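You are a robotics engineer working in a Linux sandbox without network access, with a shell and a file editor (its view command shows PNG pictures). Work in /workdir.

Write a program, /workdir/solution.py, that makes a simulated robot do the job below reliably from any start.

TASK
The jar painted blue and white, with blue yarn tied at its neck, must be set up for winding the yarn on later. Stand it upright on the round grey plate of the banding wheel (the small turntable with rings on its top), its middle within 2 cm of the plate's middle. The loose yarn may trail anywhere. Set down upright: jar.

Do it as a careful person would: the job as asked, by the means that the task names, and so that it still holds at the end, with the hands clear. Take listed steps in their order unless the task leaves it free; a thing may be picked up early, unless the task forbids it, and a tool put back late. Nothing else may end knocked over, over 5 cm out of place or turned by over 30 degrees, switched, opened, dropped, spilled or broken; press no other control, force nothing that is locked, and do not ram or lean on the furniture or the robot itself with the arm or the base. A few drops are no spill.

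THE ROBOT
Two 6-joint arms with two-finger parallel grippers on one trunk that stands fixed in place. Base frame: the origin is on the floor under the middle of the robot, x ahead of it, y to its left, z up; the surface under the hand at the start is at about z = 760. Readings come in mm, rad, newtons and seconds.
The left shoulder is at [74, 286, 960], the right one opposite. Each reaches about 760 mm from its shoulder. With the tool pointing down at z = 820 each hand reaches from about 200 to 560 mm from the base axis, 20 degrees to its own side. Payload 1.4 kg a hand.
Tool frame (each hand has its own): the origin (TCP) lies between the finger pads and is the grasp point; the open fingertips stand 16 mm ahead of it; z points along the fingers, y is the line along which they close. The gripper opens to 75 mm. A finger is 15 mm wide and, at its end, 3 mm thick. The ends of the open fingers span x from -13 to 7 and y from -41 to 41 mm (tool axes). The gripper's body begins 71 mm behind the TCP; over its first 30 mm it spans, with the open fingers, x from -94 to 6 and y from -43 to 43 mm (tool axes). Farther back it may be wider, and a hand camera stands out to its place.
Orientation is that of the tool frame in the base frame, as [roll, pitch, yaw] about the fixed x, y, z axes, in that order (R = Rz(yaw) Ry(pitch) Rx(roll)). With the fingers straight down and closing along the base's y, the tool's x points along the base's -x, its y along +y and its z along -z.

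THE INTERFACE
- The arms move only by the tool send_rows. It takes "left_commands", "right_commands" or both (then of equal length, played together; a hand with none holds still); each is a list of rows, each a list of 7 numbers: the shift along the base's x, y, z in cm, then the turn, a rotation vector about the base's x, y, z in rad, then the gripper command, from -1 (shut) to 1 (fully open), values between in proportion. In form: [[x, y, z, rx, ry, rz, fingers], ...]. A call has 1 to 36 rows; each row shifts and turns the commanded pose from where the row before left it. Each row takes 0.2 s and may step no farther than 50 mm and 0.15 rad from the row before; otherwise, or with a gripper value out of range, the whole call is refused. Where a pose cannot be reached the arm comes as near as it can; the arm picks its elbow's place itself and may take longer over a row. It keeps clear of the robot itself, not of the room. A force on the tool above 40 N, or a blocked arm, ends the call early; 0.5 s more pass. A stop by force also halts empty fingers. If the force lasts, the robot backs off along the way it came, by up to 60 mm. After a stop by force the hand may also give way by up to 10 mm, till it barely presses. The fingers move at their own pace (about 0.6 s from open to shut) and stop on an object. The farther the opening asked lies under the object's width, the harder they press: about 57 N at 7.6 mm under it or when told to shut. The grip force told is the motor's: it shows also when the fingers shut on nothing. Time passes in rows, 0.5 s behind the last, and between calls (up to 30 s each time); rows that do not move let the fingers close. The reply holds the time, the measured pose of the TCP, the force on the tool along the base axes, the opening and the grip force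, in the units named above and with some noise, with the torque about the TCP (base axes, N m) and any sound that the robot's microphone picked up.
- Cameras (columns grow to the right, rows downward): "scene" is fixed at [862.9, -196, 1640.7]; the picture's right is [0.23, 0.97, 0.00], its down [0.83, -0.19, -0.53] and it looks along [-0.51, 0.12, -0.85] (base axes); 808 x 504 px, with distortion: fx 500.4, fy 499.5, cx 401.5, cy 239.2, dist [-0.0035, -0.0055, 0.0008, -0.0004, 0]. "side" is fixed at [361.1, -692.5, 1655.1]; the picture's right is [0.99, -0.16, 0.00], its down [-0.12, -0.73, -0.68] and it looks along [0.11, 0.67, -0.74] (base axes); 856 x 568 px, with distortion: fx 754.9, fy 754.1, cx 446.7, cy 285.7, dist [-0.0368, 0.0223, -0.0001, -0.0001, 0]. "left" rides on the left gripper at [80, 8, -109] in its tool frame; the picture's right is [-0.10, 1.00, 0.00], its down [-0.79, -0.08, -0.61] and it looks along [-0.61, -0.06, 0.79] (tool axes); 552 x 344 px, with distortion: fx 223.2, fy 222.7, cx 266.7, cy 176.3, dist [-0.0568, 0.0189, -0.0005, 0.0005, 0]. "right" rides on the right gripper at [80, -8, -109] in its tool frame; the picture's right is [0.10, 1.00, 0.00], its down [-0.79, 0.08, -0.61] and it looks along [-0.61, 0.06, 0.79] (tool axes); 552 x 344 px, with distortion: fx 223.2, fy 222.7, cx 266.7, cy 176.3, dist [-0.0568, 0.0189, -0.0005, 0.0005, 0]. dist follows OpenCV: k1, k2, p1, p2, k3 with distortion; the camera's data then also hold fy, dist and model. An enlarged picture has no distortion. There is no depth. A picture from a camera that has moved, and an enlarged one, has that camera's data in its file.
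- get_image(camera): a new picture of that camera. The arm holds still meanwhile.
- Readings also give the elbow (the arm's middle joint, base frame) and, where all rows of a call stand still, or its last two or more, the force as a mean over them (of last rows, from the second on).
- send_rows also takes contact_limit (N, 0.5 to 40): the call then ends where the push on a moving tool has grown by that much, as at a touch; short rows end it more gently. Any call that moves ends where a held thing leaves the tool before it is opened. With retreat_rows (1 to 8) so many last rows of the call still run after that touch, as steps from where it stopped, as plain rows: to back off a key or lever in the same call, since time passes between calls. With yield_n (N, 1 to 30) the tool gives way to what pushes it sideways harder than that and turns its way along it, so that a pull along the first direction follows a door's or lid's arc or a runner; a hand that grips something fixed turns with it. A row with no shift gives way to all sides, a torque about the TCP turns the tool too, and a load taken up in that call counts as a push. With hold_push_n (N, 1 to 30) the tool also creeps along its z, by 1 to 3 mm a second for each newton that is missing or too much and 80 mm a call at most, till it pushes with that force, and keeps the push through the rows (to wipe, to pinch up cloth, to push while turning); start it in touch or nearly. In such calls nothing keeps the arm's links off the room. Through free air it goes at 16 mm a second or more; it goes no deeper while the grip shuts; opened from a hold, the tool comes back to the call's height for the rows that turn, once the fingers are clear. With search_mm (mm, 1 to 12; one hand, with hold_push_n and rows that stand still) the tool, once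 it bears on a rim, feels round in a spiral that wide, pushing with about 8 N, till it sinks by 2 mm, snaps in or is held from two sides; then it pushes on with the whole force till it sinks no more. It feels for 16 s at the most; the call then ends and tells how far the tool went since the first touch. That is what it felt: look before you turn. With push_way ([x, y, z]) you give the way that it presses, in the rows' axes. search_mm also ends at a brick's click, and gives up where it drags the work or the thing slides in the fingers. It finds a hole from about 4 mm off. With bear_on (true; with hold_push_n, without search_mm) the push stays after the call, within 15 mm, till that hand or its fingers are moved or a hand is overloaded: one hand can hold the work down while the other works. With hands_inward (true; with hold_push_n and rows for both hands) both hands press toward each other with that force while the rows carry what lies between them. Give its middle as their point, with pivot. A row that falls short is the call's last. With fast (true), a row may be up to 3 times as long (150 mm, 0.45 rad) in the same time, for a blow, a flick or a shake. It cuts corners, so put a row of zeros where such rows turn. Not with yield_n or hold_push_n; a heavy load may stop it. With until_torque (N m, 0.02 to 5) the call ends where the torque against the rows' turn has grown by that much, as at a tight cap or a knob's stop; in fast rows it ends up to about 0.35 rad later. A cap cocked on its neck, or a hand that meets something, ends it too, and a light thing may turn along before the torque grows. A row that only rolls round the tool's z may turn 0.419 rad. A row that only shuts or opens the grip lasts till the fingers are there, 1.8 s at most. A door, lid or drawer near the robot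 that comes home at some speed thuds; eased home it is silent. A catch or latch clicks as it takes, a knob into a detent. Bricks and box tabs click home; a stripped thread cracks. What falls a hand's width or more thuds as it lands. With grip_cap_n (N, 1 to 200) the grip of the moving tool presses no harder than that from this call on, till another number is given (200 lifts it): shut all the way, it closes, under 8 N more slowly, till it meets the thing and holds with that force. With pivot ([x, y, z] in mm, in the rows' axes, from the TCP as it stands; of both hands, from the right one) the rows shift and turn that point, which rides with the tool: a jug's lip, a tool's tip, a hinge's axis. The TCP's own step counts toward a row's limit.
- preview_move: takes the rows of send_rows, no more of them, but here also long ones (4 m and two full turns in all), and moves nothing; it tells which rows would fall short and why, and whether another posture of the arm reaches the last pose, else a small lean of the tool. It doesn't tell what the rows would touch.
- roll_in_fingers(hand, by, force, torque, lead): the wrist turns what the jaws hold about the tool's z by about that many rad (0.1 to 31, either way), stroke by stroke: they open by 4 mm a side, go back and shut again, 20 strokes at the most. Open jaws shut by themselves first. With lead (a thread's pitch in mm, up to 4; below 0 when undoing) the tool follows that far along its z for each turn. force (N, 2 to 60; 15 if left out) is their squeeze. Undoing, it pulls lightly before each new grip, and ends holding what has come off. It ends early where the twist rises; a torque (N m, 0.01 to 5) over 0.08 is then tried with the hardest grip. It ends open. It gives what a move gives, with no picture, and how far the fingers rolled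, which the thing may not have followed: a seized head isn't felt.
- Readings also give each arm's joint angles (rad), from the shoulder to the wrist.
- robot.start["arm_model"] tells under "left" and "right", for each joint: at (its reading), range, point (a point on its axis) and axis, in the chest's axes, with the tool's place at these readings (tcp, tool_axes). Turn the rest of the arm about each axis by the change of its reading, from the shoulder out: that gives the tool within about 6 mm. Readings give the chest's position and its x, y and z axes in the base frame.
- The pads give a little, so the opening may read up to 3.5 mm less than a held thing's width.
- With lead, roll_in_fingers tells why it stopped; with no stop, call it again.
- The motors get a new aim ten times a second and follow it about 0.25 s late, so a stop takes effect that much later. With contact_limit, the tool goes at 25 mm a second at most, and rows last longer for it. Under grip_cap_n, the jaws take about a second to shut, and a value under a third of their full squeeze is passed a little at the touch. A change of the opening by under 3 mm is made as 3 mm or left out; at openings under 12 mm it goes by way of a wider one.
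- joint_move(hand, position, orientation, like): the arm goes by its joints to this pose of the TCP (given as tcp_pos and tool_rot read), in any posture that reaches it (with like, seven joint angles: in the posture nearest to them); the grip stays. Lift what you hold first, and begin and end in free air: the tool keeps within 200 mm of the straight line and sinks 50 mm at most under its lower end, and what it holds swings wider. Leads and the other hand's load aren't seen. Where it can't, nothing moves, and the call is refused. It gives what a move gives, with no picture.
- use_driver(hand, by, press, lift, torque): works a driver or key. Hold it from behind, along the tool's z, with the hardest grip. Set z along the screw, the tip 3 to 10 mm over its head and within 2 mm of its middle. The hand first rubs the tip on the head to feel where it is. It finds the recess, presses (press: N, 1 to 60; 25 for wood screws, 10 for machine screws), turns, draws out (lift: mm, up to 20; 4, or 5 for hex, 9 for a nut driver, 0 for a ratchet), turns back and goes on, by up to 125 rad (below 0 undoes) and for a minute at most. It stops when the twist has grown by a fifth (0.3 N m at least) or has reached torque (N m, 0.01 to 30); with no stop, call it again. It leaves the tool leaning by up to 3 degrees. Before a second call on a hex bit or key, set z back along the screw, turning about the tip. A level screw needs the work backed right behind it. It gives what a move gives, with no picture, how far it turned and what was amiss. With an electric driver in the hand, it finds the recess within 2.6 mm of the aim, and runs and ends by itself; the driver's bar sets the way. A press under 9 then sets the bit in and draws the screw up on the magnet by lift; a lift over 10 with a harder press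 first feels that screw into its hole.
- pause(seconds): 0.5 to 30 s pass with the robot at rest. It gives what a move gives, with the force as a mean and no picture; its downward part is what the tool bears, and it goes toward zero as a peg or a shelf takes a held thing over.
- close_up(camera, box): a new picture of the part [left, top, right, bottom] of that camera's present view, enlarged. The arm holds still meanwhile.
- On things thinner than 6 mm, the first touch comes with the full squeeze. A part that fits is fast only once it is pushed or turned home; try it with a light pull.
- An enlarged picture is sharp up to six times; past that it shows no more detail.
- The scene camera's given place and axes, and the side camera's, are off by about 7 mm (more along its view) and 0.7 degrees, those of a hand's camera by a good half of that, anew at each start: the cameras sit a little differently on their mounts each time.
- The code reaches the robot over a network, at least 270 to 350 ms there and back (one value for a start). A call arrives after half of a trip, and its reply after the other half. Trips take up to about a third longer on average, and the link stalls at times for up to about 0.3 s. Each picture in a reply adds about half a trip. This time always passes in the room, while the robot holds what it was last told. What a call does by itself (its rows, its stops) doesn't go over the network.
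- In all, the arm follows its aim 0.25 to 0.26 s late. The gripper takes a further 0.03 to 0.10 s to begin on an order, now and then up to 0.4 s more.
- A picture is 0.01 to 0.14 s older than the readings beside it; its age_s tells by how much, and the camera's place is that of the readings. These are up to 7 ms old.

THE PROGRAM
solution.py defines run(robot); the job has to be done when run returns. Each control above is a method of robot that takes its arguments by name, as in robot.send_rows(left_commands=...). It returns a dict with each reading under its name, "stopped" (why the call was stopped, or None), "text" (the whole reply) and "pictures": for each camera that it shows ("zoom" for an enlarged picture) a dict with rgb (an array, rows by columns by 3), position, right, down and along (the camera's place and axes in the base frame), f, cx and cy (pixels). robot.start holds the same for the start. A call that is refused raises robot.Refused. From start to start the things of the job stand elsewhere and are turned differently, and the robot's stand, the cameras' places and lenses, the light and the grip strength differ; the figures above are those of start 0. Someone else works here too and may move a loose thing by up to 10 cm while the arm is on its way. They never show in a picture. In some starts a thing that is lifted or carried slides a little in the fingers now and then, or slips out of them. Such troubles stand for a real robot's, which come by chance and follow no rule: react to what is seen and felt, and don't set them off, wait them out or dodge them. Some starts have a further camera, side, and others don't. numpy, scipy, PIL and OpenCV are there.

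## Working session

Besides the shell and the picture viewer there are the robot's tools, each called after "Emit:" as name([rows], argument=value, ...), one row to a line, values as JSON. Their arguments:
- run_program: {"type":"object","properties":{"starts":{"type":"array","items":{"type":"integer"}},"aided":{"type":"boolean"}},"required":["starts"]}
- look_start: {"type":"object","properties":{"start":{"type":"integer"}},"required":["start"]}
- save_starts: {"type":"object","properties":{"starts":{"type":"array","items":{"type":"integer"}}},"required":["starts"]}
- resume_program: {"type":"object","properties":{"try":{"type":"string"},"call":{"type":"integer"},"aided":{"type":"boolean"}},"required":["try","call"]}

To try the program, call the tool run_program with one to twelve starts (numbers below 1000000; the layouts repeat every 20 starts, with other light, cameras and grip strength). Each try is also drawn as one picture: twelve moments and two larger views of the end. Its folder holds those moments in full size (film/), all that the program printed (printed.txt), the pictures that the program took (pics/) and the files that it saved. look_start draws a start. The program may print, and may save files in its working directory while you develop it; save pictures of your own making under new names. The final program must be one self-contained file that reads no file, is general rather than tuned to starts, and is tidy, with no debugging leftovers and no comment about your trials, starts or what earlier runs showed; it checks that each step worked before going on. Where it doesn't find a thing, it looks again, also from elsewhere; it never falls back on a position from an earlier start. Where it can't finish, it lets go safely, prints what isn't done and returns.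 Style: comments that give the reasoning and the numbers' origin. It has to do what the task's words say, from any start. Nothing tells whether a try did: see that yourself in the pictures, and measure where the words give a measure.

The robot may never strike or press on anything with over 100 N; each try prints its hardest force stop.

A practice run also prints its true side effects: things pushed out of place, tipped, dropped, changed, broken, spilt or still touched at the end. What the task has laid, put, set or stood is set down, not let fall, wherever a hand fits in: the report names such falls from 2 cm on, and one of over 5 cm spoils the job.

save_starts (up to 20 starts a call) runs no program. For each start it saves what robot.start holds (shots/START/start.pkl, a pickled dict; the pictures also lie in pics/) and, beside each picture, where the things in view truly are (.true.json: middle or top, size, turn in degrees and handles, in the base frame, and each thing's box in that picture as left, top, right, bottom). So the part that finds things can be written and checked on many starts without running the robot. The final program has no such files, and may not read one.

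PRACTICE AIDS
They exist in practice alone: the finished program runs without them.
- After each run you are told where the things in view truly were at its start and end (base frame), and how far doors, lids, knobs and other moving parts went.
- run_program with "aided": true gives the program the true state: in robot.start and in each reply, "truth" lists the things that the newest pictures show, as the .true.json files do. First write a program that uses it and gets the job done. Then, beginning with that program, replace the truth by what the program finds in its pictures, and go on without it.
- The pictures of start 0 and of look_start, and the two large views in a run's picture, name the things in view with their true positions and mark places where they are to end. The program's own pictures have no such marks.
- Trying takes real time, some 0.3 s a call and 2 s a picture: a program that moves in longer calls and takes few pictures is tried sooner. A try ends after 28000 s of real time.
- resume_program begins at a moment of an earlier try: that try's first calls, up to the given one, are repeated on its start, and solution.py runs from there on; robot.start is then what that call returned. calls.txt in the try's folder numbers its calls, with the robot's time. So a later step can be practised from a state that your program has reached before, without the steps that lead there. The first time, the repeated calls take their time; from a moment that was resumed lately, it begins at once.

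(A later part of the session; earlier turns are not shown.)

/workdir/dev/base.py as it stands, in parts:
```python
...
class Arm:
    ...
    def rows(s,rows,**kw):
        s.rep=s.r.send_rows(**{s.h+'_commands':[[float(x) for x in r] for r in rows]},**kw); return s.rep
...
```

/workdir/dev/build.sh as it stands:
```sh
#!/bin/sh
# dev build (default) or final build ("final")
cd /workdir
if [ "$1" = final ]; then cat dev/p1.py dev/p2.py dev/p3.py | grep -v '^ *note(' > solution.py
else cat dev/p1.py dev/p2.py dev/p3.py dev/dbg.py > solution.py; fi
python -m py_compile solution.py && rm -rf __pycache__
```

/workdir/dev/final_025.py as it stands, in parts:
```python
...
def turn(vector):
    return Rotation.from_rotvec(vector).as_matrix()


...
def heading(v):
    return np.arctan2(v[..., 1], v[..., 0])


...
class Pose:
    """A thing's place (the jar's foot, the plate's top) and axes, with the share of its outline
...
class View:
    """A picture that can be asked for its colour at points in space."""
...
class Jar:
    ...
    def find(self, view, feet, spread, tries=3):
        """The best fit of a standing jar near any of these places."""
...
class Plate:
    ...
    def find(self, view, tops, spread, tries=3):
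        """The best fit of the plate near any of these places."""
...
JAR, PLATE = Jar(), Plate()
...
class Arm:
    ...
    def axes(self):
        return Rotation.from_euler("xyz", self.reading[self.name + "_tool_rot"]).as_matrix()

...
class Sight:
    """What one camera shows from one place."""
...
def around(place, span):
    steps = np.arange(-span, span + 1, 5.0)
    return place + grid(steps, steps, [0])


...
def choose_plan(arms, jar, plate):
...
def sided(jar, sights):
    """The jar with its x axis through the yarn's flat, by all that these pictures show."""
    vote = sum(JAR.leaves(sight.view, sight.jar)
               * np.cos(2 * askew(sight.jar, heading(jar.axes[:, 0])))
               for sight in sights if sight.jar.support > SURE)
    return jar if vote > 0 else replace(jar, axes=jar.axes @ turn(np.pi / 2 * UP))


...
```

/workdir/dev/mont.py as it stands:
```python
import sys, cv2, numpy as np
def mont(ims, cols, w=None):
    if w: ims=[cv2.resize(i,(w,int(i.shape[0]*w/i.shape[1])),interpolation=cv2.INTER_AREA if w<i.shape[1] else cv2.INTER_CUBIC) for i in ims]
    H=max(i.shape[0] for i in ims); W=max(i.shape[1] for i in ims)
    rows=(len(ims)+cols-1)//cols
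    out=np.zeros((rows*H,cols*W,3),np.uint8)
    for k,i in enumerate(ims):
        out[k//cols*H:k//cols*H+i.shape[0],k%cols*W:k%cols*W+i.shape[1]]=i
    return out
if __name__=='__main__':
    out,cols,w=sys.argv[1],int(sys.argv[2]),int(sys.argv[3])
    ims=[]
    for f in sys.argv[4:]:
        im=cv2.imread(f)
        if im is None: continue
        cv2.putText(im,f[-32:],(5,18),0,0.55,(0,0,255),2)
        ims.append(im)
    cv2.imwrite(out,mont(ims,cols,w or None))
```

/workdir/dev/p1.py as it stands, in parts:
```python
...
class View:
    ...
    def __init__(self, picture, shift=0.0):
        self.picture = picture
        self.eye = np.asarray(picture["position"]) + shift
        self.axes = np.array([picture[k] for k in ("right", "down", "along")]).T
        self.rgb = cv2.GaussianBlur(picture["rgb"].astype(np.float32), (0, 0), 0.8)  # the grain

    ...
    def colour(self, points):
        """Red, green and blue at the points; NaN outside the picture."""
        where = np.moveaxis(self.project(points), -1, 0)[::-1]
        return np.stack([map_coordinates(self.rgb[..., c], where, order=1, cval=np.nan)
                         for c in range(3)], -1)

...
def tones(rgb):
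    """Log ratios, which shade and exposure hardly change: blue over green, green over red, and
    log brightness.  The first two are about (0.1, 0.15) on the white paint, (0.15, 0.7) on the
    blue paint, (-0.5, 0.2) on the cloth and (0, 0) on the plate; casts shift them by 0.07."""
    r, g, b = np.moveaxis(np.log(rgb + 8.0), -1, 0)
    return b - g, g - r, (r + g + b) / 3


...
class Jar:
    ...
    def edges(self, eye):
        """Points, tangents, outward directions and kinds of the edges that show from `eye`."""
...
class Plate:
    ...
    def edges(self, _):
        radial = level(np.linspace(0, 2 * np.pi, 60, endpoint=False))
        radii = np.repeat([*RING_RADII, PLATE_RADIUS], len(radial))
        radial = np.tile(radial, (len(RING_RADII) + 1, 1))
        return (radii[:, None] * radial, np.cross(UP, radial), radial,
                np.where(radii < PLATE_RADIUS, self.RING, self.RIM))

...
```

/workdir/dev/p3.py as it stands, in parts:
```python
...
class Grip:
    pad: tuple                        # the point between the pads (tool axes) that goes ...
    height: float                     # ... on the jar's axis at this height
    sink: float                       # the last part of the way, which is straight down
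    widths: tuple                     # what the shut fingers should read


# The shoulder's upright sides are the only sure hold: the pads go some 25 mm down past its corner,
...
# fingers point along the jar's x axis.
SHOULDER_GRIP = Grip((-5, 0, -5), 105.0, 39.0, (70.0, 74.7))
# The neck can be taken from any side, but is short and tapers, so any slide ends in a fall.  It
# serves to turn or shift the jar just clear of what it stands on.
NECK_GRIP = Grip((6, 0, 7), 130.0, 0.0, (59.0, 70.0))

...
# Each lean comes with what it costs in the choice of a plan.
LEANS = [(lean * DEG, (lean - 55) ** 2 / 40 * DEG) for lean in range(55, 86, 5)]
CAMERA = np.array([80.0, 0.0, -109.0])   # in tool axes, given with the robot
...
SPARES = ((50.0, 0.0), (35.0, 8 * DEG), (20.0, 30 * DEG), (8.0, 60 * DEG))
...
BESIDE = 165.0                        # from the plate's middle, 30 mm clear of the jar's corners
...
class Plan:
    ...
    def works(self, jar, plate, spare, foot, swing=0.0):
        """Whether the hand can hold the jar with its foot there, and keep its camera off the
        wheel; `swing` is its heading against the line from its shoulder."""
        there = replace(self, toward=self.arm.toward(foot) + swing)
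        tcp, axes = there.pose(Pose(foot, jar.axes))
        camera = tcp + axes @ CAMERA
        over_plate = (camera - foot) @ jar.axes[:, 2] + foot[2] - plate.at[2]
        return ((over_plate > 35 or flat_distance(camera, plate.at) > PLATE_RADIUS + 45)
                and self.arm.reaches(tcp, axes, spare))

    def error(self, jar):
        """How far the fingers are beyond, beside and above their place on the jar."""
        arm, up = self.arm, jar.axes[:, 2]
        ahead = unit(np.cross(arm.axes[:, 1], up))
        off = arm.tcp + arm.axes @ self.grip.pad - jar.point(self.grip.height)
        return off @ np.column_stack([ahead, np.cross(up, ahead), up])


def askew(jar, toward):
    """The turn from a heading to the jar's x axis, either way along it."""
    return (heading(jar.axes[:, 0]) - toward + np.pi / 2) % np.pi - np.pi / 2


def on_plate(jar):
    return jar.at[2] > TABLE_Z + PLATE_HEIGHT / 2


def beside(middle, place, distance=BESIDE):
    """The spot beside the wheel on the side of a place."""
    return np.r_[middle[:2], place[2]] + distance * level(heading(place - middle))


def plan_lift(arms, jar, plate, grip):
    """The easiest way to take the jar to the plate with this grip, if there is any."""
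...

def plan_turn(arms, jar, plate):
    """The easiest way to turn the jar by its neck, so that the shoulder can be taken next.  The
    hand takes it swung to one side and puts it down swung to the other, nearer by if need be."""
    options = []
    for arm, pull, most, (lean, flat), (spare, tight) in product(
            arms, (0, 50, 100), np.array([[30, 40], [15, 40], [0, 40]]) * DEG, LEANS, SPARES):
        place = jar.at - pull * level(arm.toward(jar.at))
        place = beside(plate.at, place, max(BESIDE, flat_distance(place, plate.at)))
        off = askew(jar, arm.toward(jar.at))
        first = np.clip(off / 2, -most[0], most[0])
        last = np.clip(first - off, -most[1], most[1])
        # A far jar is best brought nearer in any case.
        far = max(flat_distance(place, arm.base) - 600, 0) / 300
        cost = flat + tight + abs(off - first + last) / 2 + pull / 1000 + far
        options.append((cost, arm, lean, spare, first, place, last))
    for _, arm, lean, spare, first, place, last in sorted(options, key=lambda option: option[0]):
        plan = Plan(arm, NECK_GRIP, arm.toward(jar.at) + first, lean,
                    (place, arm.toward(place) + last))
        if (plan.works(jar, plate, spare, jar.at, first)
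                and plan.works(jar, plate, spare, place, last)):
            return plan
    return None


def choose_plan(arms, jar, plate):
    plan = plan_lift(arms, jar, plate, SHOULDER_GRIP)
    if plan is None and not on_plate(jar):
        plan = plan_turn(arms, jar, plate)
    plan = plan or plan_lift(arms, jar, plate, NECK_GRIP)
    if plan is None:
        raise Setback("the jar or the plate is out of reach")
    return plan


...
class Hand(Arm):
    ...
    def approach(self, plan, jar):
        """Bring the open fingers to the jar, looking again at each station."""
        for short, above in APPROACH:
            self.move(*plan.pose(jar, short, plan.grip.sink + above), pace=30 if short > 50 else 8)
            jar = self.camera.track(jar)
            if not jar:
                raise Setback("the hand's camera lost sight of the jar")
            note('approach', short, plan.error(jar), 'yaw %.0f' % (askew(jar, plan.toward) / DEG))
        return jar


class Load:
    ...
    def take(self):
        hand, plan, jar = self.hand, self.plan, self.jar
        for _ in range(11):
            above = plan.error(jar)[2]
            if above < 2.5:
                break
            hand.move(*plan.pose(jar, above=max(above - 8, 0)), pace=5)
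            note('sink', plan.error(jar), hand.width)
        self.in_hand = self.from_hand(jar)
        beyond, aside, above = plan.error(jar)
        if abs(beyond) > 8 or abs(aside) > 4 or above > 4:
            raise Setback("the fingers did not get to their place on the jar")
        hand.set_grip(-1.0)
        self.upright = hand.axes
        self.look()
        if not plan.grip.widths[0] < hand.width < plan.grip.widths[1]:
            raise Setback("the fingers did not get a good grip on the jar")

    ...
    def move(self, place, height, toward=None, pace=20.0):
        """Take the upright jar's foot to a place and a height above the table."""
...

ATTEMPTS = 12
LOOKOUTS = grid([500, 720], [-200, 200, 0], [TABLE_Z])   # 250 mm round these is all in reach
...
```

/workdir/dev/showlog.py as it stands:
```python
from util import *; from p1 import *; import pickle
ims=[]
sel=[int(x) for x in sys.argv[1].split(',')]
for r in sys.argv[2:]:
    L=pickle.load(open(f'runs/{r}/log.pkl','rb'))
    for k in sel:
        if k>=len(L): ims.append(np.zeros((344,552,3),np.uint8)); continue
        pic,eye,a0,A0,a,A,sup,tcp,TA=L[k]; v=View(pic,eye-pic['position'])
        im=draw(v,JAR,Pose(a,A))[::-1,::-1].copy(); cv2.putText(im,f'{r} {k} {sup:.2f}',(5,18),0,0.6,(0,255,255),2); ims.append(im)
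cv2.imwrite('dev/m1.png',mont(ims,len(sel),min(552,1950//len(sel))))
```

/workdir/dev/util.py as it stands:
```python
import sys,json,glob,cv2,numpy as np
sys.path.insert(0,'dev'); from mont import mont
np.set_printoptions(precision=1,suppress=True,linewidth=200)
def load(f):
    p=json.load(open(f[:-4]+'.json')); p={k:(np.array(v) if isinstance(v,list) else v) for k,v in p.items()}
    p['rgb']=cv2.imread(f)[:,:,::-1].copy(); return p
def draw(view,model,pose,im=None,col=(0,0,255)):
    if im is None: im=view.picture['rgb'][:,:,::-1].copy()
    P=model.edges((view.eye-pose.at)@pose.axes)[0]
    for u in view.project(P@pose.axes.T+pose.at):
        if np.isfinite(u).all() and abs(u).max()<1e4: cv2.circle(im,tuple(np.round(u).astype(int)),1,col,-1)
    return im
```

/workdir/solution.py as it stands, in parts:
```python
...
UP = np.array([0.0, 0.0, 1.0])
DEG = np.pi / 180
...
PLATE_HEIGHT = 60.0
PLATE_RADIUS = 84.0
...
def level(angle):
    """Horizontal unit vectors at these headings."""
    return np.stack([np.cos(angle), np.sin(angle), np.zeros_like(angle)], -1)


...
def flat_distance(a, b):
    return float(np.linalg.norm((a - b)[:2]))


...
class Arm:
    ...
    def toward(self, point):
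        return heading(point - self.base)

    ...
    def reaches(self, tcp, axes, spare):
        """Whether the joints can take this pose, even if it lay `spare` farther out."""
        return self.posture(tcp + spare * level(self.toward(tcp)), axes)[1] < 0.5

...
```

```bash
cd /workdir/runs; awk '{printf "%s:%s:%s ", $1,$2,substr($4,1,1)}' 025_start99402/calls.txt; echo; ls 025_start99402/film; echo; awk '{printf "%s:%s:%s ", $1,$2,substr($4,1,1)}' 025_start13066/calls.txt; cut -c1-190 026_start99402/trace.txt | grep -v "plate s\| way " | head -40
```

```text
1:0.2:g 2:1.0:c 3:2.1:c 4:2.8:g 5:3.6:c 6:4.7:c 7:13.8:s 8:19.4:s 9:19.7:g 10:21.0:c 11:29.8:s 12:30.1:c 13:33.6:s 14:34.0:c 15:36.9:s 16:37.3:c 17:39.9:s 18:40.2:c 19:42.3:s 20:44.0:s 21:45.8:s 22:47.5:s 23:49.2:s 24:50.9:s 25:52.6:s 26:54.3:s 27:56.0:s 28:57.8:s 29:60.0:s 30:61.2:s 31:62.7:s 32:65.6:s 33:67.3:s 34:69.0:s 35:70.7:s 36:72.5:s 37:72.8:c 38:74.8:s 39:82.9:s 40:91.0:s 41:91.4:g 42:92.1:c 43:93.2:c 44:93.9:g 45:94.7:c 46:95.8:c 47:103.4:s 48:103.8:g 49:104.9:c 50:113.7:s 51:114.1:c 52:117.6:s 53:117.9:c 54:121.0:s 55:121.3:c 56:123.9:s 57:124.2:c 58:126.2:s 59:127.9:s 60:129.6:s 61:131.3:s 62:133.0:s 63:134.7:s 64:136.3:s 65:136.8:c 66:137.7:g 67:138.4:c 68:139.0:c 69:139.8:g 70:140.6:c 71:141.2:c 72:143.9:s 73:145.6:s 74:147.3:s 75:149.1:s 76:150.8:s 77:152.5:s 78:152.8:c 79:154.8:s 80:159.1:s 81:159.4:g 82:160.2:c 83:160.8:c 84:161.8:g 85:162.5:c 86:163.1:c 87:164.3:c 88:167.1:s 89:167.5:c 90:171.3:s 91:171.7:c 92:172.5:g 93:173.2:c 94:173.8:c 95:175.0:g 96:175.7:c 97:176.3:c 98:178.6:s 99:180.3:s 100:182.0:s 101:183.7:s 102:185.4:s 103:187.1:s 104:188.8:s 105:190.6:s 106:192.3:s 107:193.5:s 108:193.9:g 109:194.6:c 110:195.2:c 111:196.5:g 112:197.2:c 113:197.9:c 114:200.1:s 115:201.5:s 116:203.2:s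 117:205.0:s 118:206.7:s 119:208.4:s 120:210.1:s 121:210.4:c 122:212.9:s 123:217.6:s 124:225.7:s 125:226.0:g 126:226.8:c 127:228.0:c 128:229.1:g 129:229.8:c 130:231.2:c 
00_0s.png
01_19s.png
02_42s.png
03_58s.png
04_83s.png
05_103s.png
06_121s.png
07_138s.png
08_159s.png
09_182s.png
10_205s.png
11_232s.png

1:0.2:g 2:0.9:c 3:2.1:c 4:2.9:g 5:3.6:c 6:4.8:c 7:13.3:s 8:18.9:s 9:19.3:g 10:20.5:c 11:28.9:s 12:29.2:c 13:32.3:s 14:32.7:c 15:35.4:s 16:35.8:c 17:38.1:s 18:38.4:c 19:40.3:s 20:42.0:s 21:43.7:s 22:45.4:s 23:47.1:s 24:48.7:s 25:49.1:c 26:49.9:g 27:50.6:c 28:51.2:c 29:52.3:g 30:53.0:c 31:53.6:c 32:56.3:s 33:58.0:s 34:59.7:s 35:61.4:s 36:63.1:s 37:65.3:s 38:65.7:c 39:67.4:s 40:69.4:s 41:71.1:s 42:72.8:s 43:74.5:s 44:76.1:s 45:77.8:s 46:79.6:s 47:81.4:s 48:83.0:s 49:84.8:s 50:86.8:s 51:88.4:s 52:90.7:s 53:92.4:s 54:94.0:s 55:95.7:s 56:97.5:s 57:97.9:c 58:100.2:s 59:105.3:s 60:113.3:s 61:113.7:g 62:114.4:c 63:115.4:c 64:116.1:g 65:116.9:c 66:117.9:c 67:126.6:s 68:127.0:g 69:128.3:c 70:136.8:s 71:137.2:c 72:140.5:s 73:140.8:c 74:143.7:s 75:144.0:c 76:146.5:s 77:146.9:c 78:148.8:s 79:150.4:s 80:152.2:s 81:153.9:s 82:155.5:s 83:157.2:s 84:158.9:s 85:159.2:c 86:160.1:g 87:160.7:c 88:161.3:c 89:162.7:g 90:163.4:c 91:164.0:c 92:166.6:s 93:168.4:s 94:170.1:s 95:171.7:s 96:172.1:c 97:173.8:s 98:175.9:s 99:177.6:s 100:179.3:s 101:181.0:s 102:182.7:s 103:184.4:s 104:185.7:s 105:187.1:s 106:188.8:s 107:190.5:s 108:192.1:s 109:193.8:s 110:195.5:s 111:195.9:c 112:199.0:s 113:206.5:s 114:214.6:s 115:214.9:g 116:215.6:c 117:216.7:c 118:217.3:g 119:218.0:c 120:219.1:c 121:227.9:s 122:228.2:g 123:229.4:c 124:237.8:s 125:238.1:c 126:241.4:s 127:241.8:c 128:244.8:s 129:245.2:c 130:247.7:s 131:248.1:c 132:249.9:s 133:251.6:s 134:253.3:s 135:255.0:s 136:256.7:s 137:258.2:s 138:259.8:s 139:260.2:c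 140:260.9:g 141:261.6:c 142:262.2:c 143:263.3:g 144:264.1:c 145:264.7:c 146:267.4:s 147:269.1:s 148:270.9:s 149:272.6:s 150:274.3:s 151:275.9:s 152:276.3:c 153:278.0:s 154:282.3:s 155:282.6:g 156:283.3:c 157:283.9:c 158:284.8:g 159:285.5:c 160:286.1:c 161:287.4:c 162:290.3:s 163:291.6:s 164:293.4:s 165:296.9:s 166:299.2:s 167:300.9:s 168:302.6:s 169:303.0:c 170:311.6:s 171:311.9:g 172:312.6:c 173:313.7:c 174:314.4:g 175:315.2:c 176:316.3:c 177:325.1:s 178:325.5:g 179:326.8:c 180:335.3:s 181:335.7:c 182:338.9:s 183:339.3:c 184:342.0:s 185:342.4:c 186:344.5:s 187:344.8:c 188:346.7:s 189:348.4:s 190:350.0:s 191:351.7:s 192:353.3:s 193:355.0:s 194:355.4:c 195:356.2:g 196:356.9:c 197:357.4:c 198:358.2:g 199:359.0:c 200:359.6:c 201:362.0:s 202:363.7:s 203:365.4:s 204:367.1:s 205:368.7:s 206:370.4:s 207:370.7:c 208:372.5:s 209:373.9:s 210:374.3:g 211:375.0:c 212:375.6:c 213:376.4:g 214:377.2:c 215:377.9:c 216:379.0:c 217:381.6:s 218:382.9:s 219:384.8:s 220:388.1:s 221:390.1:s 222:391.8:s 223:393.5:s 224:393.8:c 225:395.7:s 226:402.6:s 227:410.7:s 228:411.0:g 229:411.7:c 230:412.7:c 231:413.4:g 232:414.1:c 233:415.1:c 234:423.6:s 235:423.9:g 236:425.1:c 237:432.0:s 238:432.4:c 239:435.9:s 240:436.2:c 241:438.7:s 242:439.1:c 243:441.2:s 244:441.5:c 245:443.4:s 246:445.1:s 247:446.8:s 248:448.4:s 249:450.1:s 250:451.6:s 251:453.2:s 252:453.6:c 253:454.4:g 254:455.1:c 255:455.6:c 256:456.9:g 257:457.7:c 258:458.3:c 259:460.8:s 260:462.5:s 261:464.2:s 262:465.9:s 263:467.6:s 264:467.9:c 265:469.8:s 266:471.5:s 267:471.8:g 268:472.5:c 269:473.1:c 270:474.0:g 271:474.7:c 272:475.3:c 273:476.5:c 274:479.2:s 275:479.5:c 276:486.1:s 277:486.4:c 278:487.2:g 279:488.0:c 280:488.6:c 281:489.5:g 282:490.3:c 283:490.9:c 284:493.1:s 285:494.8:s 286:496.5:s 287:498.2:s 288:499.9:s 289:501.5:s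 290:503.2:s 291:504.9:s 292:506.6:s 293:508.3:s 294:510.3:s 295:512.2:s 296:513.5:s 297:513.8:g 298:514.5:c 299:515.0:c 300:516.3:g 301:517.1:c 302:517.6:c 303:519.8:s 304:521.2:s 305:522.9:s 306:524.6:s 307:526.2:s 308:527.9:s 309:529.6:s 310:530.0:c 311:532.3:s 312:535.8:s 313:543.9:s 314:544.4:g 315:545.1:c 316:546.3:c 317:547.6:g 318:548.3:c 319:549.6:c   0.0 survey <[748.1 181.9 758. ] t[0.6 1.2] s0.77> <[ 572.7 -126.   828.3] t[0.4 0.5] s0.95> <[765.7 189.6 761.6] t[ 0.3 -0.3] s0.87> <[ 589.5 -120.8  823.8] t[-0.2  0.2] s0.93> T[764.0, 18
  0.0 sided 117.8 
 19.3 track <[750.4 195.9 737.3] t[ 4.7 -0.2] s0.72> [-3.7  1.2  2.9] T[764.0, 189.0] 760.0 0
 19.3 far <[750.4 195.9 737.3] t[ 4.7 -0.2] s0.72> [-2.1  3.   1.8] 0.8 
 19.3 sided 130.6 
 19.3 plan left 105.0 80.0 17.3 None 
 29.8 track <[757.5 189.5 737.9] t[ 4.8 -0.3] s0.61> [ 7.2 -6.6  0.6] T[764.0, 189.0] 760.0 0
 29.8 approach 90 [-94.2   8.   66.5] yaw -0 
 33.7 track <[762.6 192.1 740.9] t[ 4.5 -0.4] s0.71> [4.5 2.5 3. ] T[764.0, 189.0] 760.0 0
 33.7 approach 45 [-51.   -2.5  52.7] yaw 1 
 37.0 track <[764.8 191.6 742.7] t[ 4.  -0.3] s0.72> [ 1.1 -0.5  2. ] T[764.0, 189.0] 760.0 0
 37.0 approach 18 [-18.   -1.3  45. ] yaw 2 
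 39.7 track <[766.8 191.6 743.8] t[ 3.6 -0.5] s0.66> [ 1.2 -0.3  1.1] T[764.0, 189.0] 760.0 0
 39.7 approach 3 [-4.8  0.8 40.1] yaw 2 
 42.0 sink [-0.7  0.2 29.7] 75.0 T[764.0, 189.0] 760.0 0
 43.7 sink [ 1.9  0.2 25.9] 75.0 T[764.0, 189.0] 760.0 0
 45.4 sink [ 1.9 -0.3 22.1] 75.0 T[764.0, 189.0] 760.0 0
 47.1 sink [ 1.  -0.1 19.9] 75.0 T[764.0, 189.0] 760.0 0
 48.8 sink [-0.9 -0.5  0.7] 75.0 T[764.0, 190.0] 760.0 0
 50.4 track <[769.6 191.3 745.4] t[ 3.3 -0.7] s0.55> [ 1.7 -0.4  1.4] T[764.0, 191.0] 760.0 0
 50.4 look [-2.7  0.2 -0.8] 72.2 
 57.5 carry [ -3.1  -2.5 -11.3] 2.3 72.2 T[764.0, 191.0] 760.0 0
 59.2 carry [ -3.6  -1.2 -11.1] 3.2 72.2 T[764.0, 192.0] 760.0 1
 60.9 carry [ -6.6   1.5 -10.7] 4.6 72.2 T[763.0, 195.0] 760.0 2
 62.6 carry [ -6.5   4.  -11.5] 5.1 72.2 T[762.0, 197.0] 760.0 2
 64.3 carry [-4.8  4.  -8.4] 8.7 72.2 T[764.0, 198.0] 763.0 2
 66.0 carry [-0.7  2.1 -3.5] 17.2 72.2 T[766.0, 197.0] 773.0 1
 66.0 track <[772.2 198.1 761.2] t[ 3.4 -1.2] s0.52> [-0.2 -1.   0.2] T[766.0, 197.0] 773.0 1
 66.0 look [-2.4  1.1 -1. ] 72.2 
 68.1 carry [ 2.8 -0.4  3.6] 31.6 72.2 T[767.0, 197.0] 788.0 0
 72.7 carry [-1.1  2.3  3.1] 31.1 72.2 T[670.0, 29.0] 787.0 1
 72.7 track <[675.2  26.4 775.2] t[3.4 0. ] s0.56> [0.6 0.1 0.4] T[670.0, 28.0] 787.0 1
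 72.7 look [-2.9  0.9 -1.4] 72.2 
 80.1 carry [-0.6 -3.8 -3. ] 90.0 72.2 T[668.0, 22.0] 846.0 0
 80.1 track <[674.6  22.4 833.3] t[ 2.5 -0.8] s0.54> [ 0.3  0.5 -0.5] T[668.0, 22.0] 846.0 0
 80.1 look [-3.   0.4 -0.9] 72.2 
 84.2 carry [ 5.1 -0.2 22.7] 110.7 72.2 T[589.0, -122.0] 865.0 2
 84.2 track <[ 598.2 -122.   854.7] t[ 0.5 -0.4] s0.58> [-0.1 -0.3  0.3] T[589.0, -122.0] 865.0 2
 84.2 look [-3.2  0.7 -1.1] 72.2 
 91.5 carry [1.1 1.9 0.5] 88.5 72.2 T[588.0, -122.0] 843.0 1
```

View /workdir/runs/025_start99402/film.png

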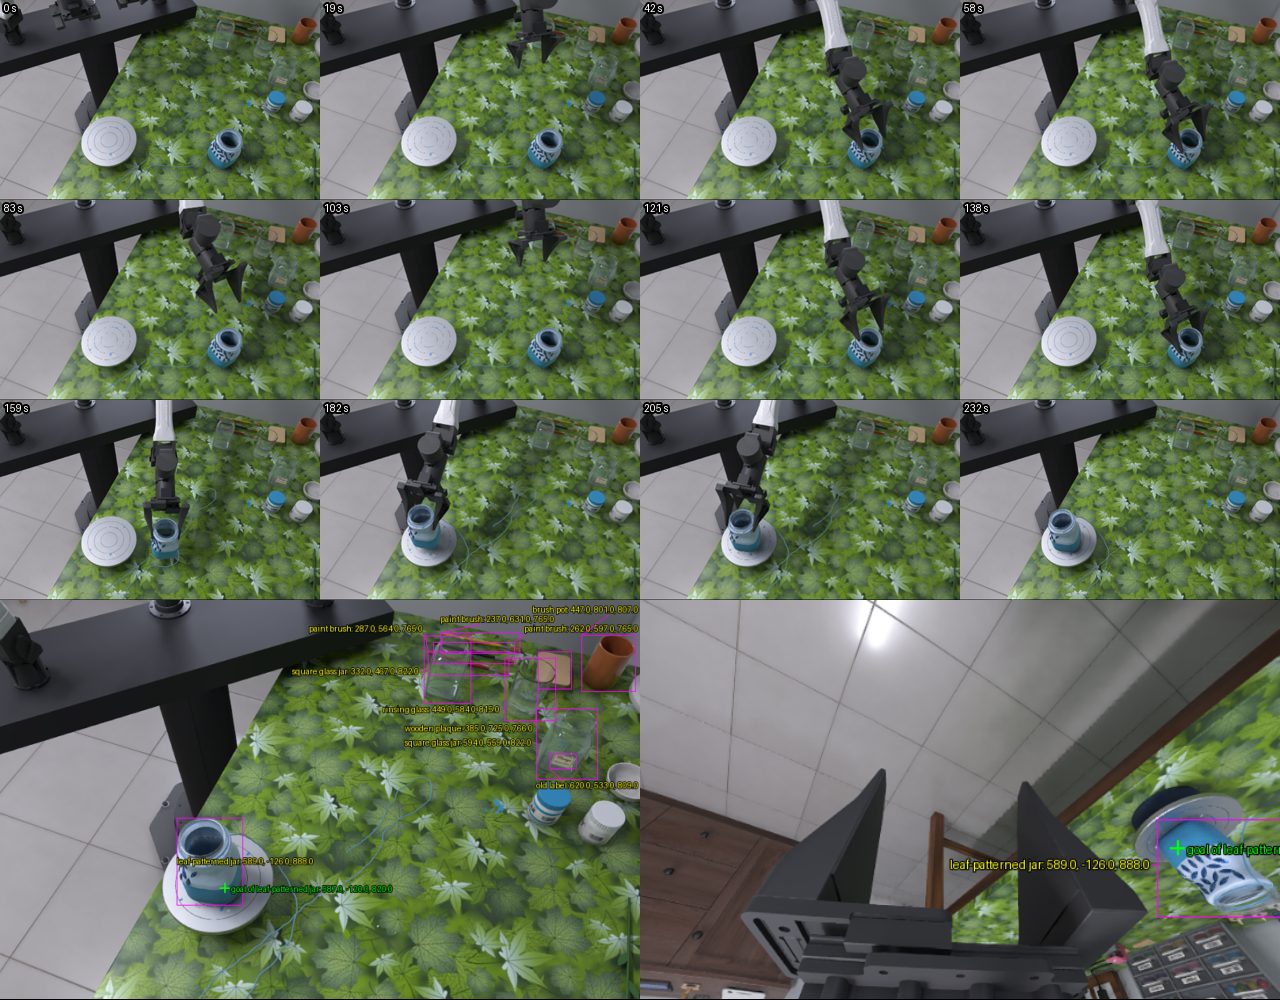

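```bash
cd /workdir; ls shots | tr '\n' ' '; echo; cat > dev/t18.py <<'E'
import sys,pickle,json,glob,time; sys.path.insert(0,'dev')
import numpy as np
src=open(sys.argv[1]).read(); S={'__name__':'sol'}
import types; m=types.ModuleType('sol'); sys.modules['sol']=m; exec(src,m.__dict__); S=m.__dict__
class R: pass
r=R(); r.start=pickle.load(open('shots/0/start.pkl','rb'))
arms=[m.Arm(r,n) for n in ('left','right')]
np.set_printoptions(precision=0,suppress=True)
def pose(x,y,z,yaw): return m.Pose(np.array([x,y,z],float),m.turn(yaw*m.DEG*m.UP))
for dz in (-4,0,4):
    t=time.time(); p=m.choose_plan(arms,pose(590,-38,760,28),pose(410,14,820+dz,0))
    print(dz,p.arm.name,p.grip.height,p.lean/m.DEG,p.turn_to and (p.turn_to[0],(p.turn_to[1]-p.toward)/m.DEG),'%.1fs'%(time.time()-t))
for s in range(20):
    f=glob.glob(f'shots/{s}/pics/*scene*.true.json')
    if not f: continue
    T=json.load(open(f[0])); T=T if isinstance(T,list) else T.get('things',T)
    print(s,[(t.get('centre') or t.get('middle') or t.get('top'),t.get('turn',t.get('yaw'))) for t in T if t['name'] in('leaf-patterned jar','banding wheel head')])
E
python dev/t18.py dev/final_025.py
```

```text
0 1 10 11 12 13 14 15 16 17 18 19 2 3 4 5 6 7 8 9 
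-4 right 105.0 55.0 None 0.0s
0 right 105.0 55.0 None 0.0s
4 right 105.0 55.0 None 0.0s
0 [([714.0, -220.0, 827.0], -69.0), ([410.0, 14.0, 814.0], None)]
1 [([763.0, -89.0, 827.0], 55.0)]
2 [([764.0, 189.0, 827.0], 7.0), ([587.0, -120.0, 814.0], None)]
3 [([692.0, 161.0, 827.0], -78.0), ([516.0, -120.0, 814.0], None)]
4 [([709.0, -54.0, 827.0], -89.0), ([445.0, 50.0, 814.0], None)]
5 [([539.0, -59.0, 827.0], 77.0), ([445.0, 50.0, 814.0], None)]
6 [([672.0, 13.0, 827.0], 16.0), ([481.0, 85.0, 814.0], None)]
7 [([753.0, -118.0, 827.0], 62.0), ([481.0, 85.0, 814.0], None)]
8 [([599.0, -159.0, 827.0], -170.0), ([445.0, -21.0, 814.0], None)]
9 [([622.0, -56.0, 827.0], -149.0)]
10 [([714.0, -106.0, 827.0], -88.0), ([445.0, 49.0, 814.0], None)]
11 [([656.0, -58.0, 827.0], 42.0), ([410.0, 14.0, 814.0], None)]
12 [([541.0, -49.0, 827.0], -146.0), ([445.0, 50.0, 814.0], None)]
13 [([537.0, -55.0, 827.0], 58.0), ([445.0, 50.0, 814.0], None)]
14 [([552.0, -58.0, 827.0], 162.0), ([410.0, 14.0, 814.0], None)]
15 [([544.0, -34.0, 827.0], 152.0), ([410.0, 14.0, 814.0], None)]
16 [([583.0, -38.0, 829.0], -84.0), ([445.0, 50.0, 814.0], None)]
17 [([622.0, -119.0, 827.0], 149.0), ([410.0, 14.0, 814.0], None)]
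18 [([672.0, -75.0, 827.0], 179.0)]
19 [([649.0, -35.0, 827.0], 178.0), ([445.0, 50.0, 814.0], None)]
```

```bash
cd /workdir; cat > dev/t19.py <<'E'
import sys,pickle,json,glob,time,types; sys.path.insert(0,'dev')
from util import load
import numpy as np
m=types.ModuleType('sol'); sys.modules['sol']=m; exec(open('dev/final_025.py').read(),m.__dict__)
class R: pass
r=R(); r.start=pickle.load(open('shots/11/start.pkl','rb'))
arms=[m.Arm(r,n) for n in ('left','right')]
fs=sorted(glob.glob('runs/025_start21891/pics/*.png'))
idx=[i for i,f in enumerate(fs) if 'scene' in f and 'side' in fs[i+3] and 'right' in fs[min(i+6,len(fs)-1)]]
for i in idx[:7]:
  for j in (i,i+3):
    v,zp,zj=[m.View(load(f)) for f in fs[j:j+3]]
    pl=m.PLATE.find(zp,m.around(np.array([410,14,820.]),20),(30,7,m.DEG),1)
    j0=m.JAR.find(v,m.TABLE,(50,7,m.DEG)); jar=m.JAR.find(zj,m.around(j0.at,15),(30,4,4*m.DEG),2)
    jar=m.sided(jar,[m.Sight(zj,jar,pl)])
    p=m.choose_plan(arms,jar,pl)
    print(fs[j][-13:],jar.at,'yaw %.0f'%(m.heading(jar.axes[:,0])/m.DEG),pl.at,'%.2f'%min(jar.support,pl.support),'|',p.arm.name,p.grip.height,round(p.lean/m.DEG),p.turn_to and (p.turn_to[0],round((p.turn_to[1]-p.toward)/m.DEG)))
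E
python dev/t19.py
```

```text
001_scene.png [648.3 -57.1 757.5] yaw 41 [403.4  13.4 822.1] 0.85 | right 105.0 55 None
/004_side.png [649.2 -60.3 759.6] yaw 42 [403.3  12.  823. ] 0.74 | right 105.0 55 None
089_scene.png [549.6 -37.5 757.9] yaw 31 [403.3  13.2 821.8] 0.81 | right 130.0 55 (array([559.2, -40.8, 757.9]), -4)
/092_side.png [550.2 -39.9 759.7] yaw 32 [403.9  11.8 823.9] 0.74 | right 130.0 55 (array([559.5, -43.1, 759.7]), -5)
150_scene.png [565.1 -38.2 757.9] yaw 26 [403.3  13.2 821.9] 0.85 | right 130.0 55 (array([565.1, -38.2, 757.9]), 1)
/153_side.png [566.  -40.8 760.2] yaw 27 [403.2  12.  823. ] 0.81 | right 130.0 55 (array([566. , -40.8, 760.2]), 0)
196_scene.png [573.  -34.2 758.1] yaw 24 [403.3  13.2 821.8] 0.83 | right 130.0 55 (array([573. , -34.2, 758.1]), 3)
/199_side.png [573.6 -36.9 760. ] yaw 25 [403.8  12.  823.7] 0.76 | right 130.0 55 (array([573.6, -36.9, 760. ]), 2)
255_scene.png [580. -31. 758.] yaw 27 [403.2  13.2 821.6] 0.85 | right 130.0 55 (array([580., -31., 758.]), 1)
/258_side.png [580.8 -33.7 759.8] yaw 27 [403.3  12.  823.1] 0.76 | right 130.0 55 (array([580.8, -33.7, 759.8]), 0)
312_scene.png [586.2 -28.1 757.7] yaw 26 [403.3  13.2 821.9] 0.86 | right 130.0 55 (array([586.2, -28.1, 757.7]), 2)
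/315_side.png [587.1 -30.8 759.8] yaw 26 [404.2  11.9 824.2] 0.75 | right 130.0 55 (array([587.1, -30.8, 759.8]), 1)
370_scene.png [589.7 -27.  757.1] yaw 26 [403.3  13.2 821.8] 0.85 | right 130.0 55 (array([589.7, -27. , 757.1]), 1)
/373_side.png [590.7 -29.5 759.6] yaw 27 [404.   11.9 823.9] 0.74 | right 130.0 55 (array([590.7, -29.5, 759.6]), 0)
```

```bash
cd /workdir; python - <<'E'
p=open('dev/p3.py').read()
def rep(a,b):
    global p
    assert p.count(a)==1,(p.count(a),a)
    p=p.replace(a,b)
rep('''    widths: tuple                     # what the shut fingers should read
''','''    widths: tuple                     # what the shut fingers should read
    steepest: float                   # the least lean of the hand off straight down
''')
rep("SHOULDER_GRIP = Grip((-5, 0, -5), 105.0, 39.0, (70.0, 74.7))","SHOULDER_GRIP = Grip((-5, 0, -5), 105.0, 39.0, (70.0, 74.7), 45 * DEG)")
rep('''# serves to turn or shift the jar just clear of what it stands on.
NECK_GRIP = Grip((6, 0, 7), 130.0, 0.0, (59.0, 70.0))''','''# serves to turn or shift the jar just clear of what it stands on.  Steeper fingers than these would
# put their tips on the shoulder.
NECK_GRIP = Grip((6, 0, 7), 130.0, 0.0, (59.0, 70.0), 55 * DEG)''')
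rep("for lean in range(55, 86, 5)]","for lean in range(45, 86, 5)]")
rep('''        return ((over_plate > 35 or flat_distance(camera, plate.at) > PLATE_RADIUS + 45)
                and self.arm.reaches(tcp, axes, spare))''','''        clear = over_plate > 35 or flat_distance(camera, plate.at) > PLATE_RADIUS + 45
        return clear and self.lean >= self.grip.steepest and self.arm.reaches(tcp, axes, spare)''')
a=p.index('def plan_turn('); b=p.index('def choose_plan(')
p=p[:a]+'''def plan_turn(arms, jar, plate):
    """The easiest way to turn and shift the jar by its neck, so that the shoulder can be taken
    next; failing that, one that makes real headway.  The hand takes the jar swung to one side and
    puts it down swung to the other, nearer by if need be."""
    options = []
    for arm, pull, most, (lean, flat), (spare, tight) in product(
            arms, (0, 50, 100), np.array([[30, 40], [15, 40], [0, 40]]) * DEG, LEANS, SPARES):
        place = jar.at - pull * level(arm.toward(jar.at))
        place = beside(plate.at, place, max(BESIDE, flat_distance(place, plate.at)))
        off = askew(jar, arm.toward(jar.at))
        first = np.clip(off / 2, -most[0], most[0])
        last = np.clip(first - off, -most[1], most[1])
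        # A far jar is best brought nearer in any case.
        far = max(flat_distance(place, arm.base) - 600, 0) / 300
        cost = flat + tight + abs(off - first + last) / 2 + pull / 1000 + far
        options.append((cost, arm, lean, spare, first, place, last))
    headway, judged = None, set()
    for _, arm, lean, spare, first, place, last in sorted(options, key=lambda option: option[0]):
        plan = Plan(arm, NECK_GRIP, arm.toward(jar.at) + first, lean,
                    (place, arm.toward(place) + last))
        by = plan.turn_to[1] - plan.toward
        if ((by, *place) in judged or not plan.works(jar, plate, spare, jar.at, first)
                or not plan.works(jar, plate, spare, place, last)):
            continue
        judged.add((by, *place))
        if plan_lift(arms, Pose(place, turn(by * UP) @ jar.axes), plate, SHOULDER_GRIP):
            return plan
        if not headway and (abs(by) > 20 * DEG or flat_distance(place, jar.at) > 40):
            headway = plan
    return headway


'''+p[b:]
rep('''def choose_plan(arms, jar, plate):
''','''def choose_plan(arms, jar, plate):
    # The plate's known height is truer than what a camera makes of it.
    plate = replace(plate, at=np.r_[plate.at[:2], jar.at[2] + PLATE_HEIGHT * (not on_plate(jar))])
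''')
rep('''        for _ in range(11):
            above = plan.error(jar)[2]
            if above < 2.5:
                break
            hand.move(*plan.pose(jar, above=max(above - 8, 0)), pace=5)
''','''        start = plan.error(jar)[2]
        for steps in range(12):
            above = plan.error(jar)[2]
            # A finger that grazes the shoulder's corner slides by before the hand lags its command
            # by 30 mm.  One that holds out longer stands on the shoulder.
            if above < 2.5 or 8 * steps - (start - above) > 30:
                break
            hand.move(*plan.pose(jar, above=max(above - 8, 0)), pace=5)
''')
rep("ATTEMPTS = 12","ATTEMPTS = 20")
open('dev/p3.py','w').write(p)
E
dev/build.sh final; cp solution.py dev/cand.py; cat > dev/t20.py <<'E'
import sys,pickle,time,types,collections
import numpy as np
from multiprocessing import Pool
m=types.ModuleType('sol'); sys.modules['sol']=m; exec(open(sys.argv[1]).read(),m.__dict__)
class R: pass
r=R(); r.start=pickle.load(open('shots/11/start.pkl','rb'))
arms=[m.Arm(r,n) for n in ('left','right')]
np.set_printoptions(precision=0,suppress=True)
L=[((714,-220),(410,14)),((763,-89),(516,191)),((764,189),(587,-120)),((692,161),(516,-120)),((709,-54),(445,50)),((539,-59),(445,50)),((672,13),(481,85)),((753,-118),(481,85)),((599,-159),(445,-21)),((622,-56),(445,50)),((656,-58),(410,14)),((544,-34),(410,14)),((622,-119),(410,14)),((649,-35),(445,50))]
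def one(seed):
    g=np.random.default_rng(seed); J,W=map(lambda v:np.array([*v,760.]),L[g.integers(len(L))]); W[2]=820
    mode=sys.argv[2]
    while True:
        j=J.copy(); w=W.copy()
        if mode=='jar': j+=g.uniform(0,100)*m.level(g.uniform(0,7))
        if mode=='wheel': w+=g.uniform(0,100)*m.level(g.uniform(0,7))
        if mode=='beside': j=m.beside(W,J,g.uniform(128,200))+g.normal(0,15,3)*[1,1,0]
        if m.flat_distance(j,w)>126: break
    yaw=g.uniform(0,360); j0=j.copy(); jar=m.Pose(j,m.turn(yaw*m.DEG*m.UP)); out=''; t=time.time()
    for k in range(6):
        try: p=m.choose_plan(arms,jar,m.Pose(w,np.eye(3)))
        except m.Setback: out+='X'; break
        if p.turn_to:
            out+='t'; by=p.turn_to[1]-p.toward+g.normal(0,4*m.DEG)
            jar=m.Pose(p.turn_to[0]+g.normal(0,6,3)*[1,1,0],m.turn(by*m.UP)@jar.axes)
        else: out+='S' if p.grip is m.SHOULDER_GRIP else 'N'; out+='(%d)'%round(p.lean/m.DEG) if p.lean<54*m.DEG else ''; break
    return out,j0,w,yaw,time.time()-t
if __name__=='__main__':
    res=Pool().map(one,range(int(sys.argv[3])),1)
    print(sys.argv[1:],collections.Counter(x[0] for x in res).most_common(),'max time %.1f'%max(x[4] for x in res))
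    for x in [x for x in res if 'S' not in x[0]][:int(sys.argv[4])]: print('  ',x[0],x[1][:2],x[2][:2],'%.0f'%(x[3]%180))
E
nproc; export OMP_NUM_THREADS=1 OPENBLAS_NUM_THREADS=1; for mode in beside jar wheel; do timeout 170 python dev/t20.py dev/cand.py $mode 120 12; done
```

```text
2
['dev/cand.py', 'beside', '120', '12'] [('S', 108), ('tS', 12)] max time 2.5
['dev/cand.py', 'jar', '120', '12'] [('S', 80), ('tS', 34), ('X', 6)] max time 9.1
   X [797. -63.] [516. 191.] 33
   X [807. -77.] [516. 191.] 161
   X [819. -97.] [481.  85.] 21
   X [ 805. -101.] [516. 191.] 71
   X [783. -13.] [445.  50.] 105
   X [829. 135.] [ 587. -120.] 6
['dev/cand.py', 'wheel', '120', '12'] [('S', 85), ('tS', 34), ('ttttS', 1)] max time 45.5
```

```bash
cd /workdir; sed -i 's/clear = over_plate > 35 or/clear = over_plate > 40 or/' dev/p3.py; dev/build.sh final; cp solution.py dev/cand.py; export OMP_NUM_THREADS=1 OPENBLAS_NUM_THREADS=1; for mode in beside wheel; do timeout 200 python dev/t20.py dev/cand.py $mode 160 12; done; python dev/showlog.py 1,2,3,4 026_start7381 && cp dev/m1.png dev/m2.png && python dev/showlog.py 17,18,19,20 026_start7381 && python dev/mont.py dev/m3.png 1 0 dev/m2.png dev/m1.png
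```

```text
['dev/cand.py', 'beside', '160', '12'] [('S(50)', 76), ('S', 67), ('tS', 15), ('tS(50)', 2)] max time 1.6
['dev/cand.py', 'wheel', '160', '12'] [('S', 82), ('tS', 48), ('S(50)', 20), ('tS(50)', 9), ('ttttS', 1)] max time 48.1
```

View /workdir/dev/m3.png

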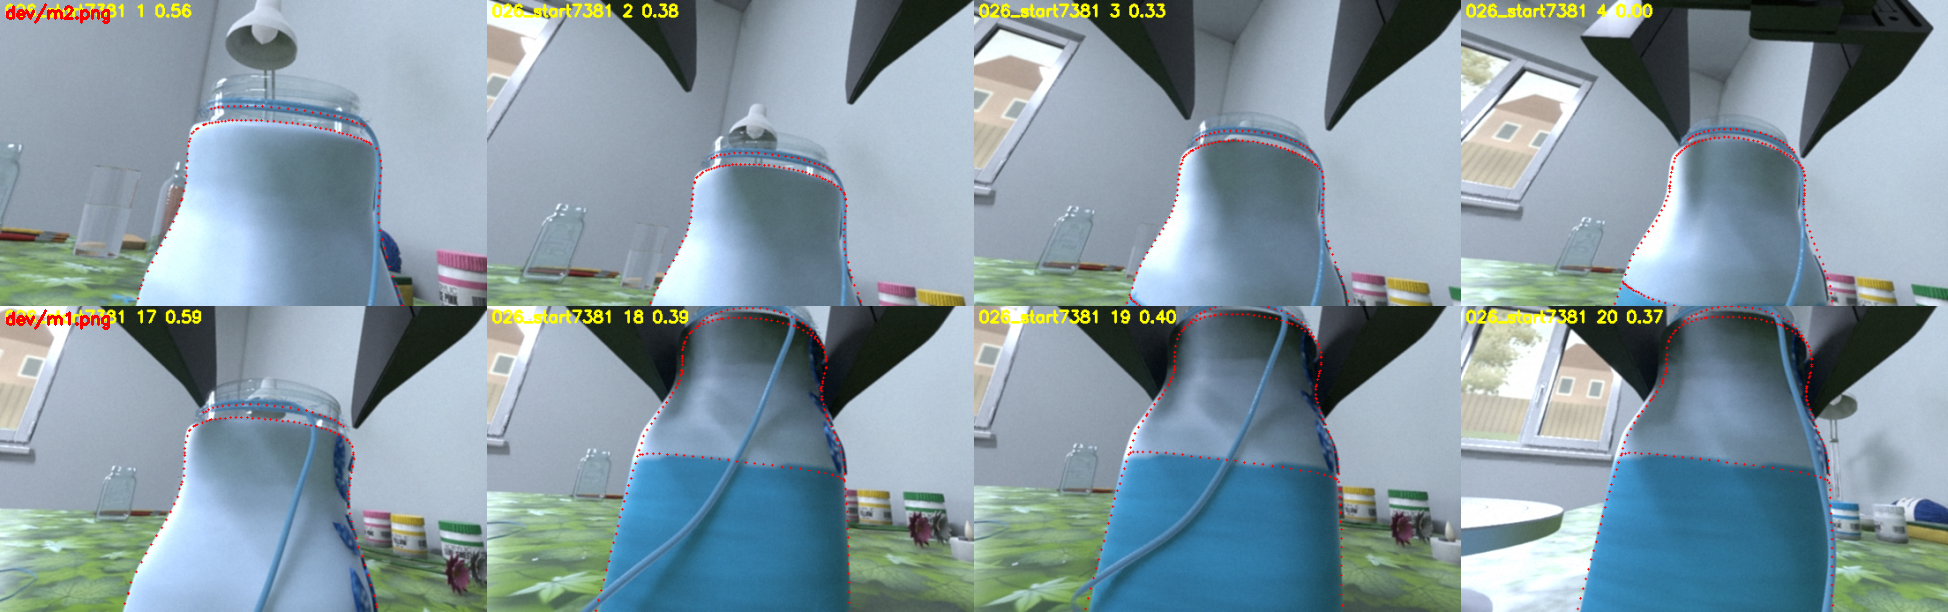

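```bash
cd /workdir; cat > dev/t21.py <<'E'
from util import *; from p1 import *; import pickle
np.set_printoptions(precision=2)
for f in sorted(glob.glob('runs/02[1-6]_*/log.pkl')):
    L=pickle.load(open(f,'rb')); rows=[]
    for pic,eye,a0,A0,a,A,sup,tcp,TA in L[1:5]:
        v=View(pic,eye-pic['position'])
        P,T,O,K=JAR.edges((v.eye-a)@A); s=(K==0)&(P[:,2]>85)
        P=P[s]@A.T+a; O=O[s]@A.T
        i,o=np.array(tones(v.colour(P-3*O))),np.array(tones(v.colour(P+3*O)))
        ok=np.isfinite(i+o).all(0)&(o[0]>-0.1)
        if ok.sum()>15: rows.append(np.r_[np.median(i[:,ok],1),np.median(o[:,ok],1),np.median((i-o)[:,ok],1)])
    if rows: print(f.split('/')[1].ljust(16),np.median(rows,0),'sup',np.array([l[6] for l in L[1:5]]))
E
cd /workdir && python dev/t21.py
```

```text
021_start20      [ 0.07  0.1   4.86  0.    0.02  5.12  0.04  0.08 -0.2 ] sup [0.69 0.63 0.58 0.61]
021_start21      [ 0.01  0.1   4.65  0.01  0.01  4.86  0.02  0.04 -0.07] sup [0.69 0.61 0.59 0.59]
021_start22      [ 0.1   0.17  4.92  0.03  0.06  4.98  0.08  0.1  -0.07] sup [0.71 0.71 0.73 0.68]
021_start23      [ 0.12  0.17  4.64  0.09  0.09  4.93  0.02  0.07 -0.2 ] sup [0.59 0.7  0.76 0.62]
021_start24      [ 0.07  0.17  4.69  0.08  0.13  4.95  0.    0.04 -0.27] sup [0.51 0.48 0.49 0.51]
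021_start25      [ 0.05  0.08  4.91  0.07  0.    5.34 -0.01  0.09 -0.37] sup [0.67 0.54 0.44 0.38]
021_start26      [ 0.07  0.15  4.71  0.03  0.09  4.96  0.04  0.09 -0.2 ] sup [0.6  0.6  0.65 0.61]
021_start27      [ 0.05  0.15  4.59  0.03  0.03  4.92  0.04  0.08 -0.23] sup [0.74 0.7  0.53 0.59]
021_start30      [ 0.02  0.11  4.74 -0.    0.05  5.01  0.01  0.07 -0.19] sup [0.7  0.56 0.54 0.49]
022_start33      [ 0.09  0.12  5.   -0.    0.01  5.38  0.11  0.11 -0.32] sup [0.71 0.65 0.63 0.57]
022_start38      [ 0.08  0.18  4.65  0.05  0.1   4.94  0.03  0.05 -0.21] sup [0.62 0.61 0.67 0.64]
022_start41      [ 0.01  0.09  4.88 -0.03  0.    4.9   0.03  0.06 -0.07] sup [0.63 0.54 0.38 0.37]
022_start45      [ 0.13  0.2   4.83  0.05  0.04  5.41  0.09  0.15 -0.5 ] sup [0.7  0.69 0.61 0.59]
023_start18      [ 0.06  0.15  4.52  0.04  0.1   4.79  0.01  0.03 -0.16] sup [0.72 0.67 0.64 0.63]
023_start2533    [ 0.14  0.17  5.08  0.    0.07  5.48  0.14  0.1  -0.38] sup [0.73 0.65 0.75 0.62]
023_start311902  [ 0.08  0.13  4.89  0.01  0.02  4.91  0.07  0.09 -0.05] sup [0.7  0.79 0.72 0.72]
023_start40725   [ 0.04  0.13  4.89  0.02  0.04  5.22  0.02  0.09 -0.3 ] sup [0.7  0.51 0.4  0.37]
023_start524203  [ 0.04  0.1   4.86  0.01  0.03  5.07  0.01  0.06 -0.08] sup [0.61 0.57 0.67 0.65]
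024_start1       [ 0.05  0.17  4.78  0.04  0.07  4.93  0.    0.02 -0.03] sup [0.7  0.52 0.47 0.46]
024_start45      [ 0.12  0.19  4.68  0.05  0.06  5.25  0.08  0.15 -0.52] sup [0.69 0.66 0.67 0.57]
024_start6       [ 0.04  0.12  4.73 -0.02  0.03  4.96  0.07  0.11 -0.19] sup [0.65 0.63 0.6  0.59]
026_start13066   [ 0.12  0.17  4.83  0.06  0.09  5.04  0.05  0.06 -0.17] sup [0.63 0.72 0.64 0.61]
026_start48804   [ 0.04  0.14  4.56  0.04  0.08  4.81 -0.    0.07 -0.28] sup [0.75 0.55 0.53 0.53]
026_start7381    [ 0.09  0.19  4.89  0.09  0.09  5.07 -0.02  0.03 -0.11] sup [0.56 0.38 0.33 0.  ]
026_start99402   [ 0.09  0.11  4.59  0.03  0.01  4.65  0.06  0.1  -0.02] sup [0.61 0.71 0.72 0.66]
```

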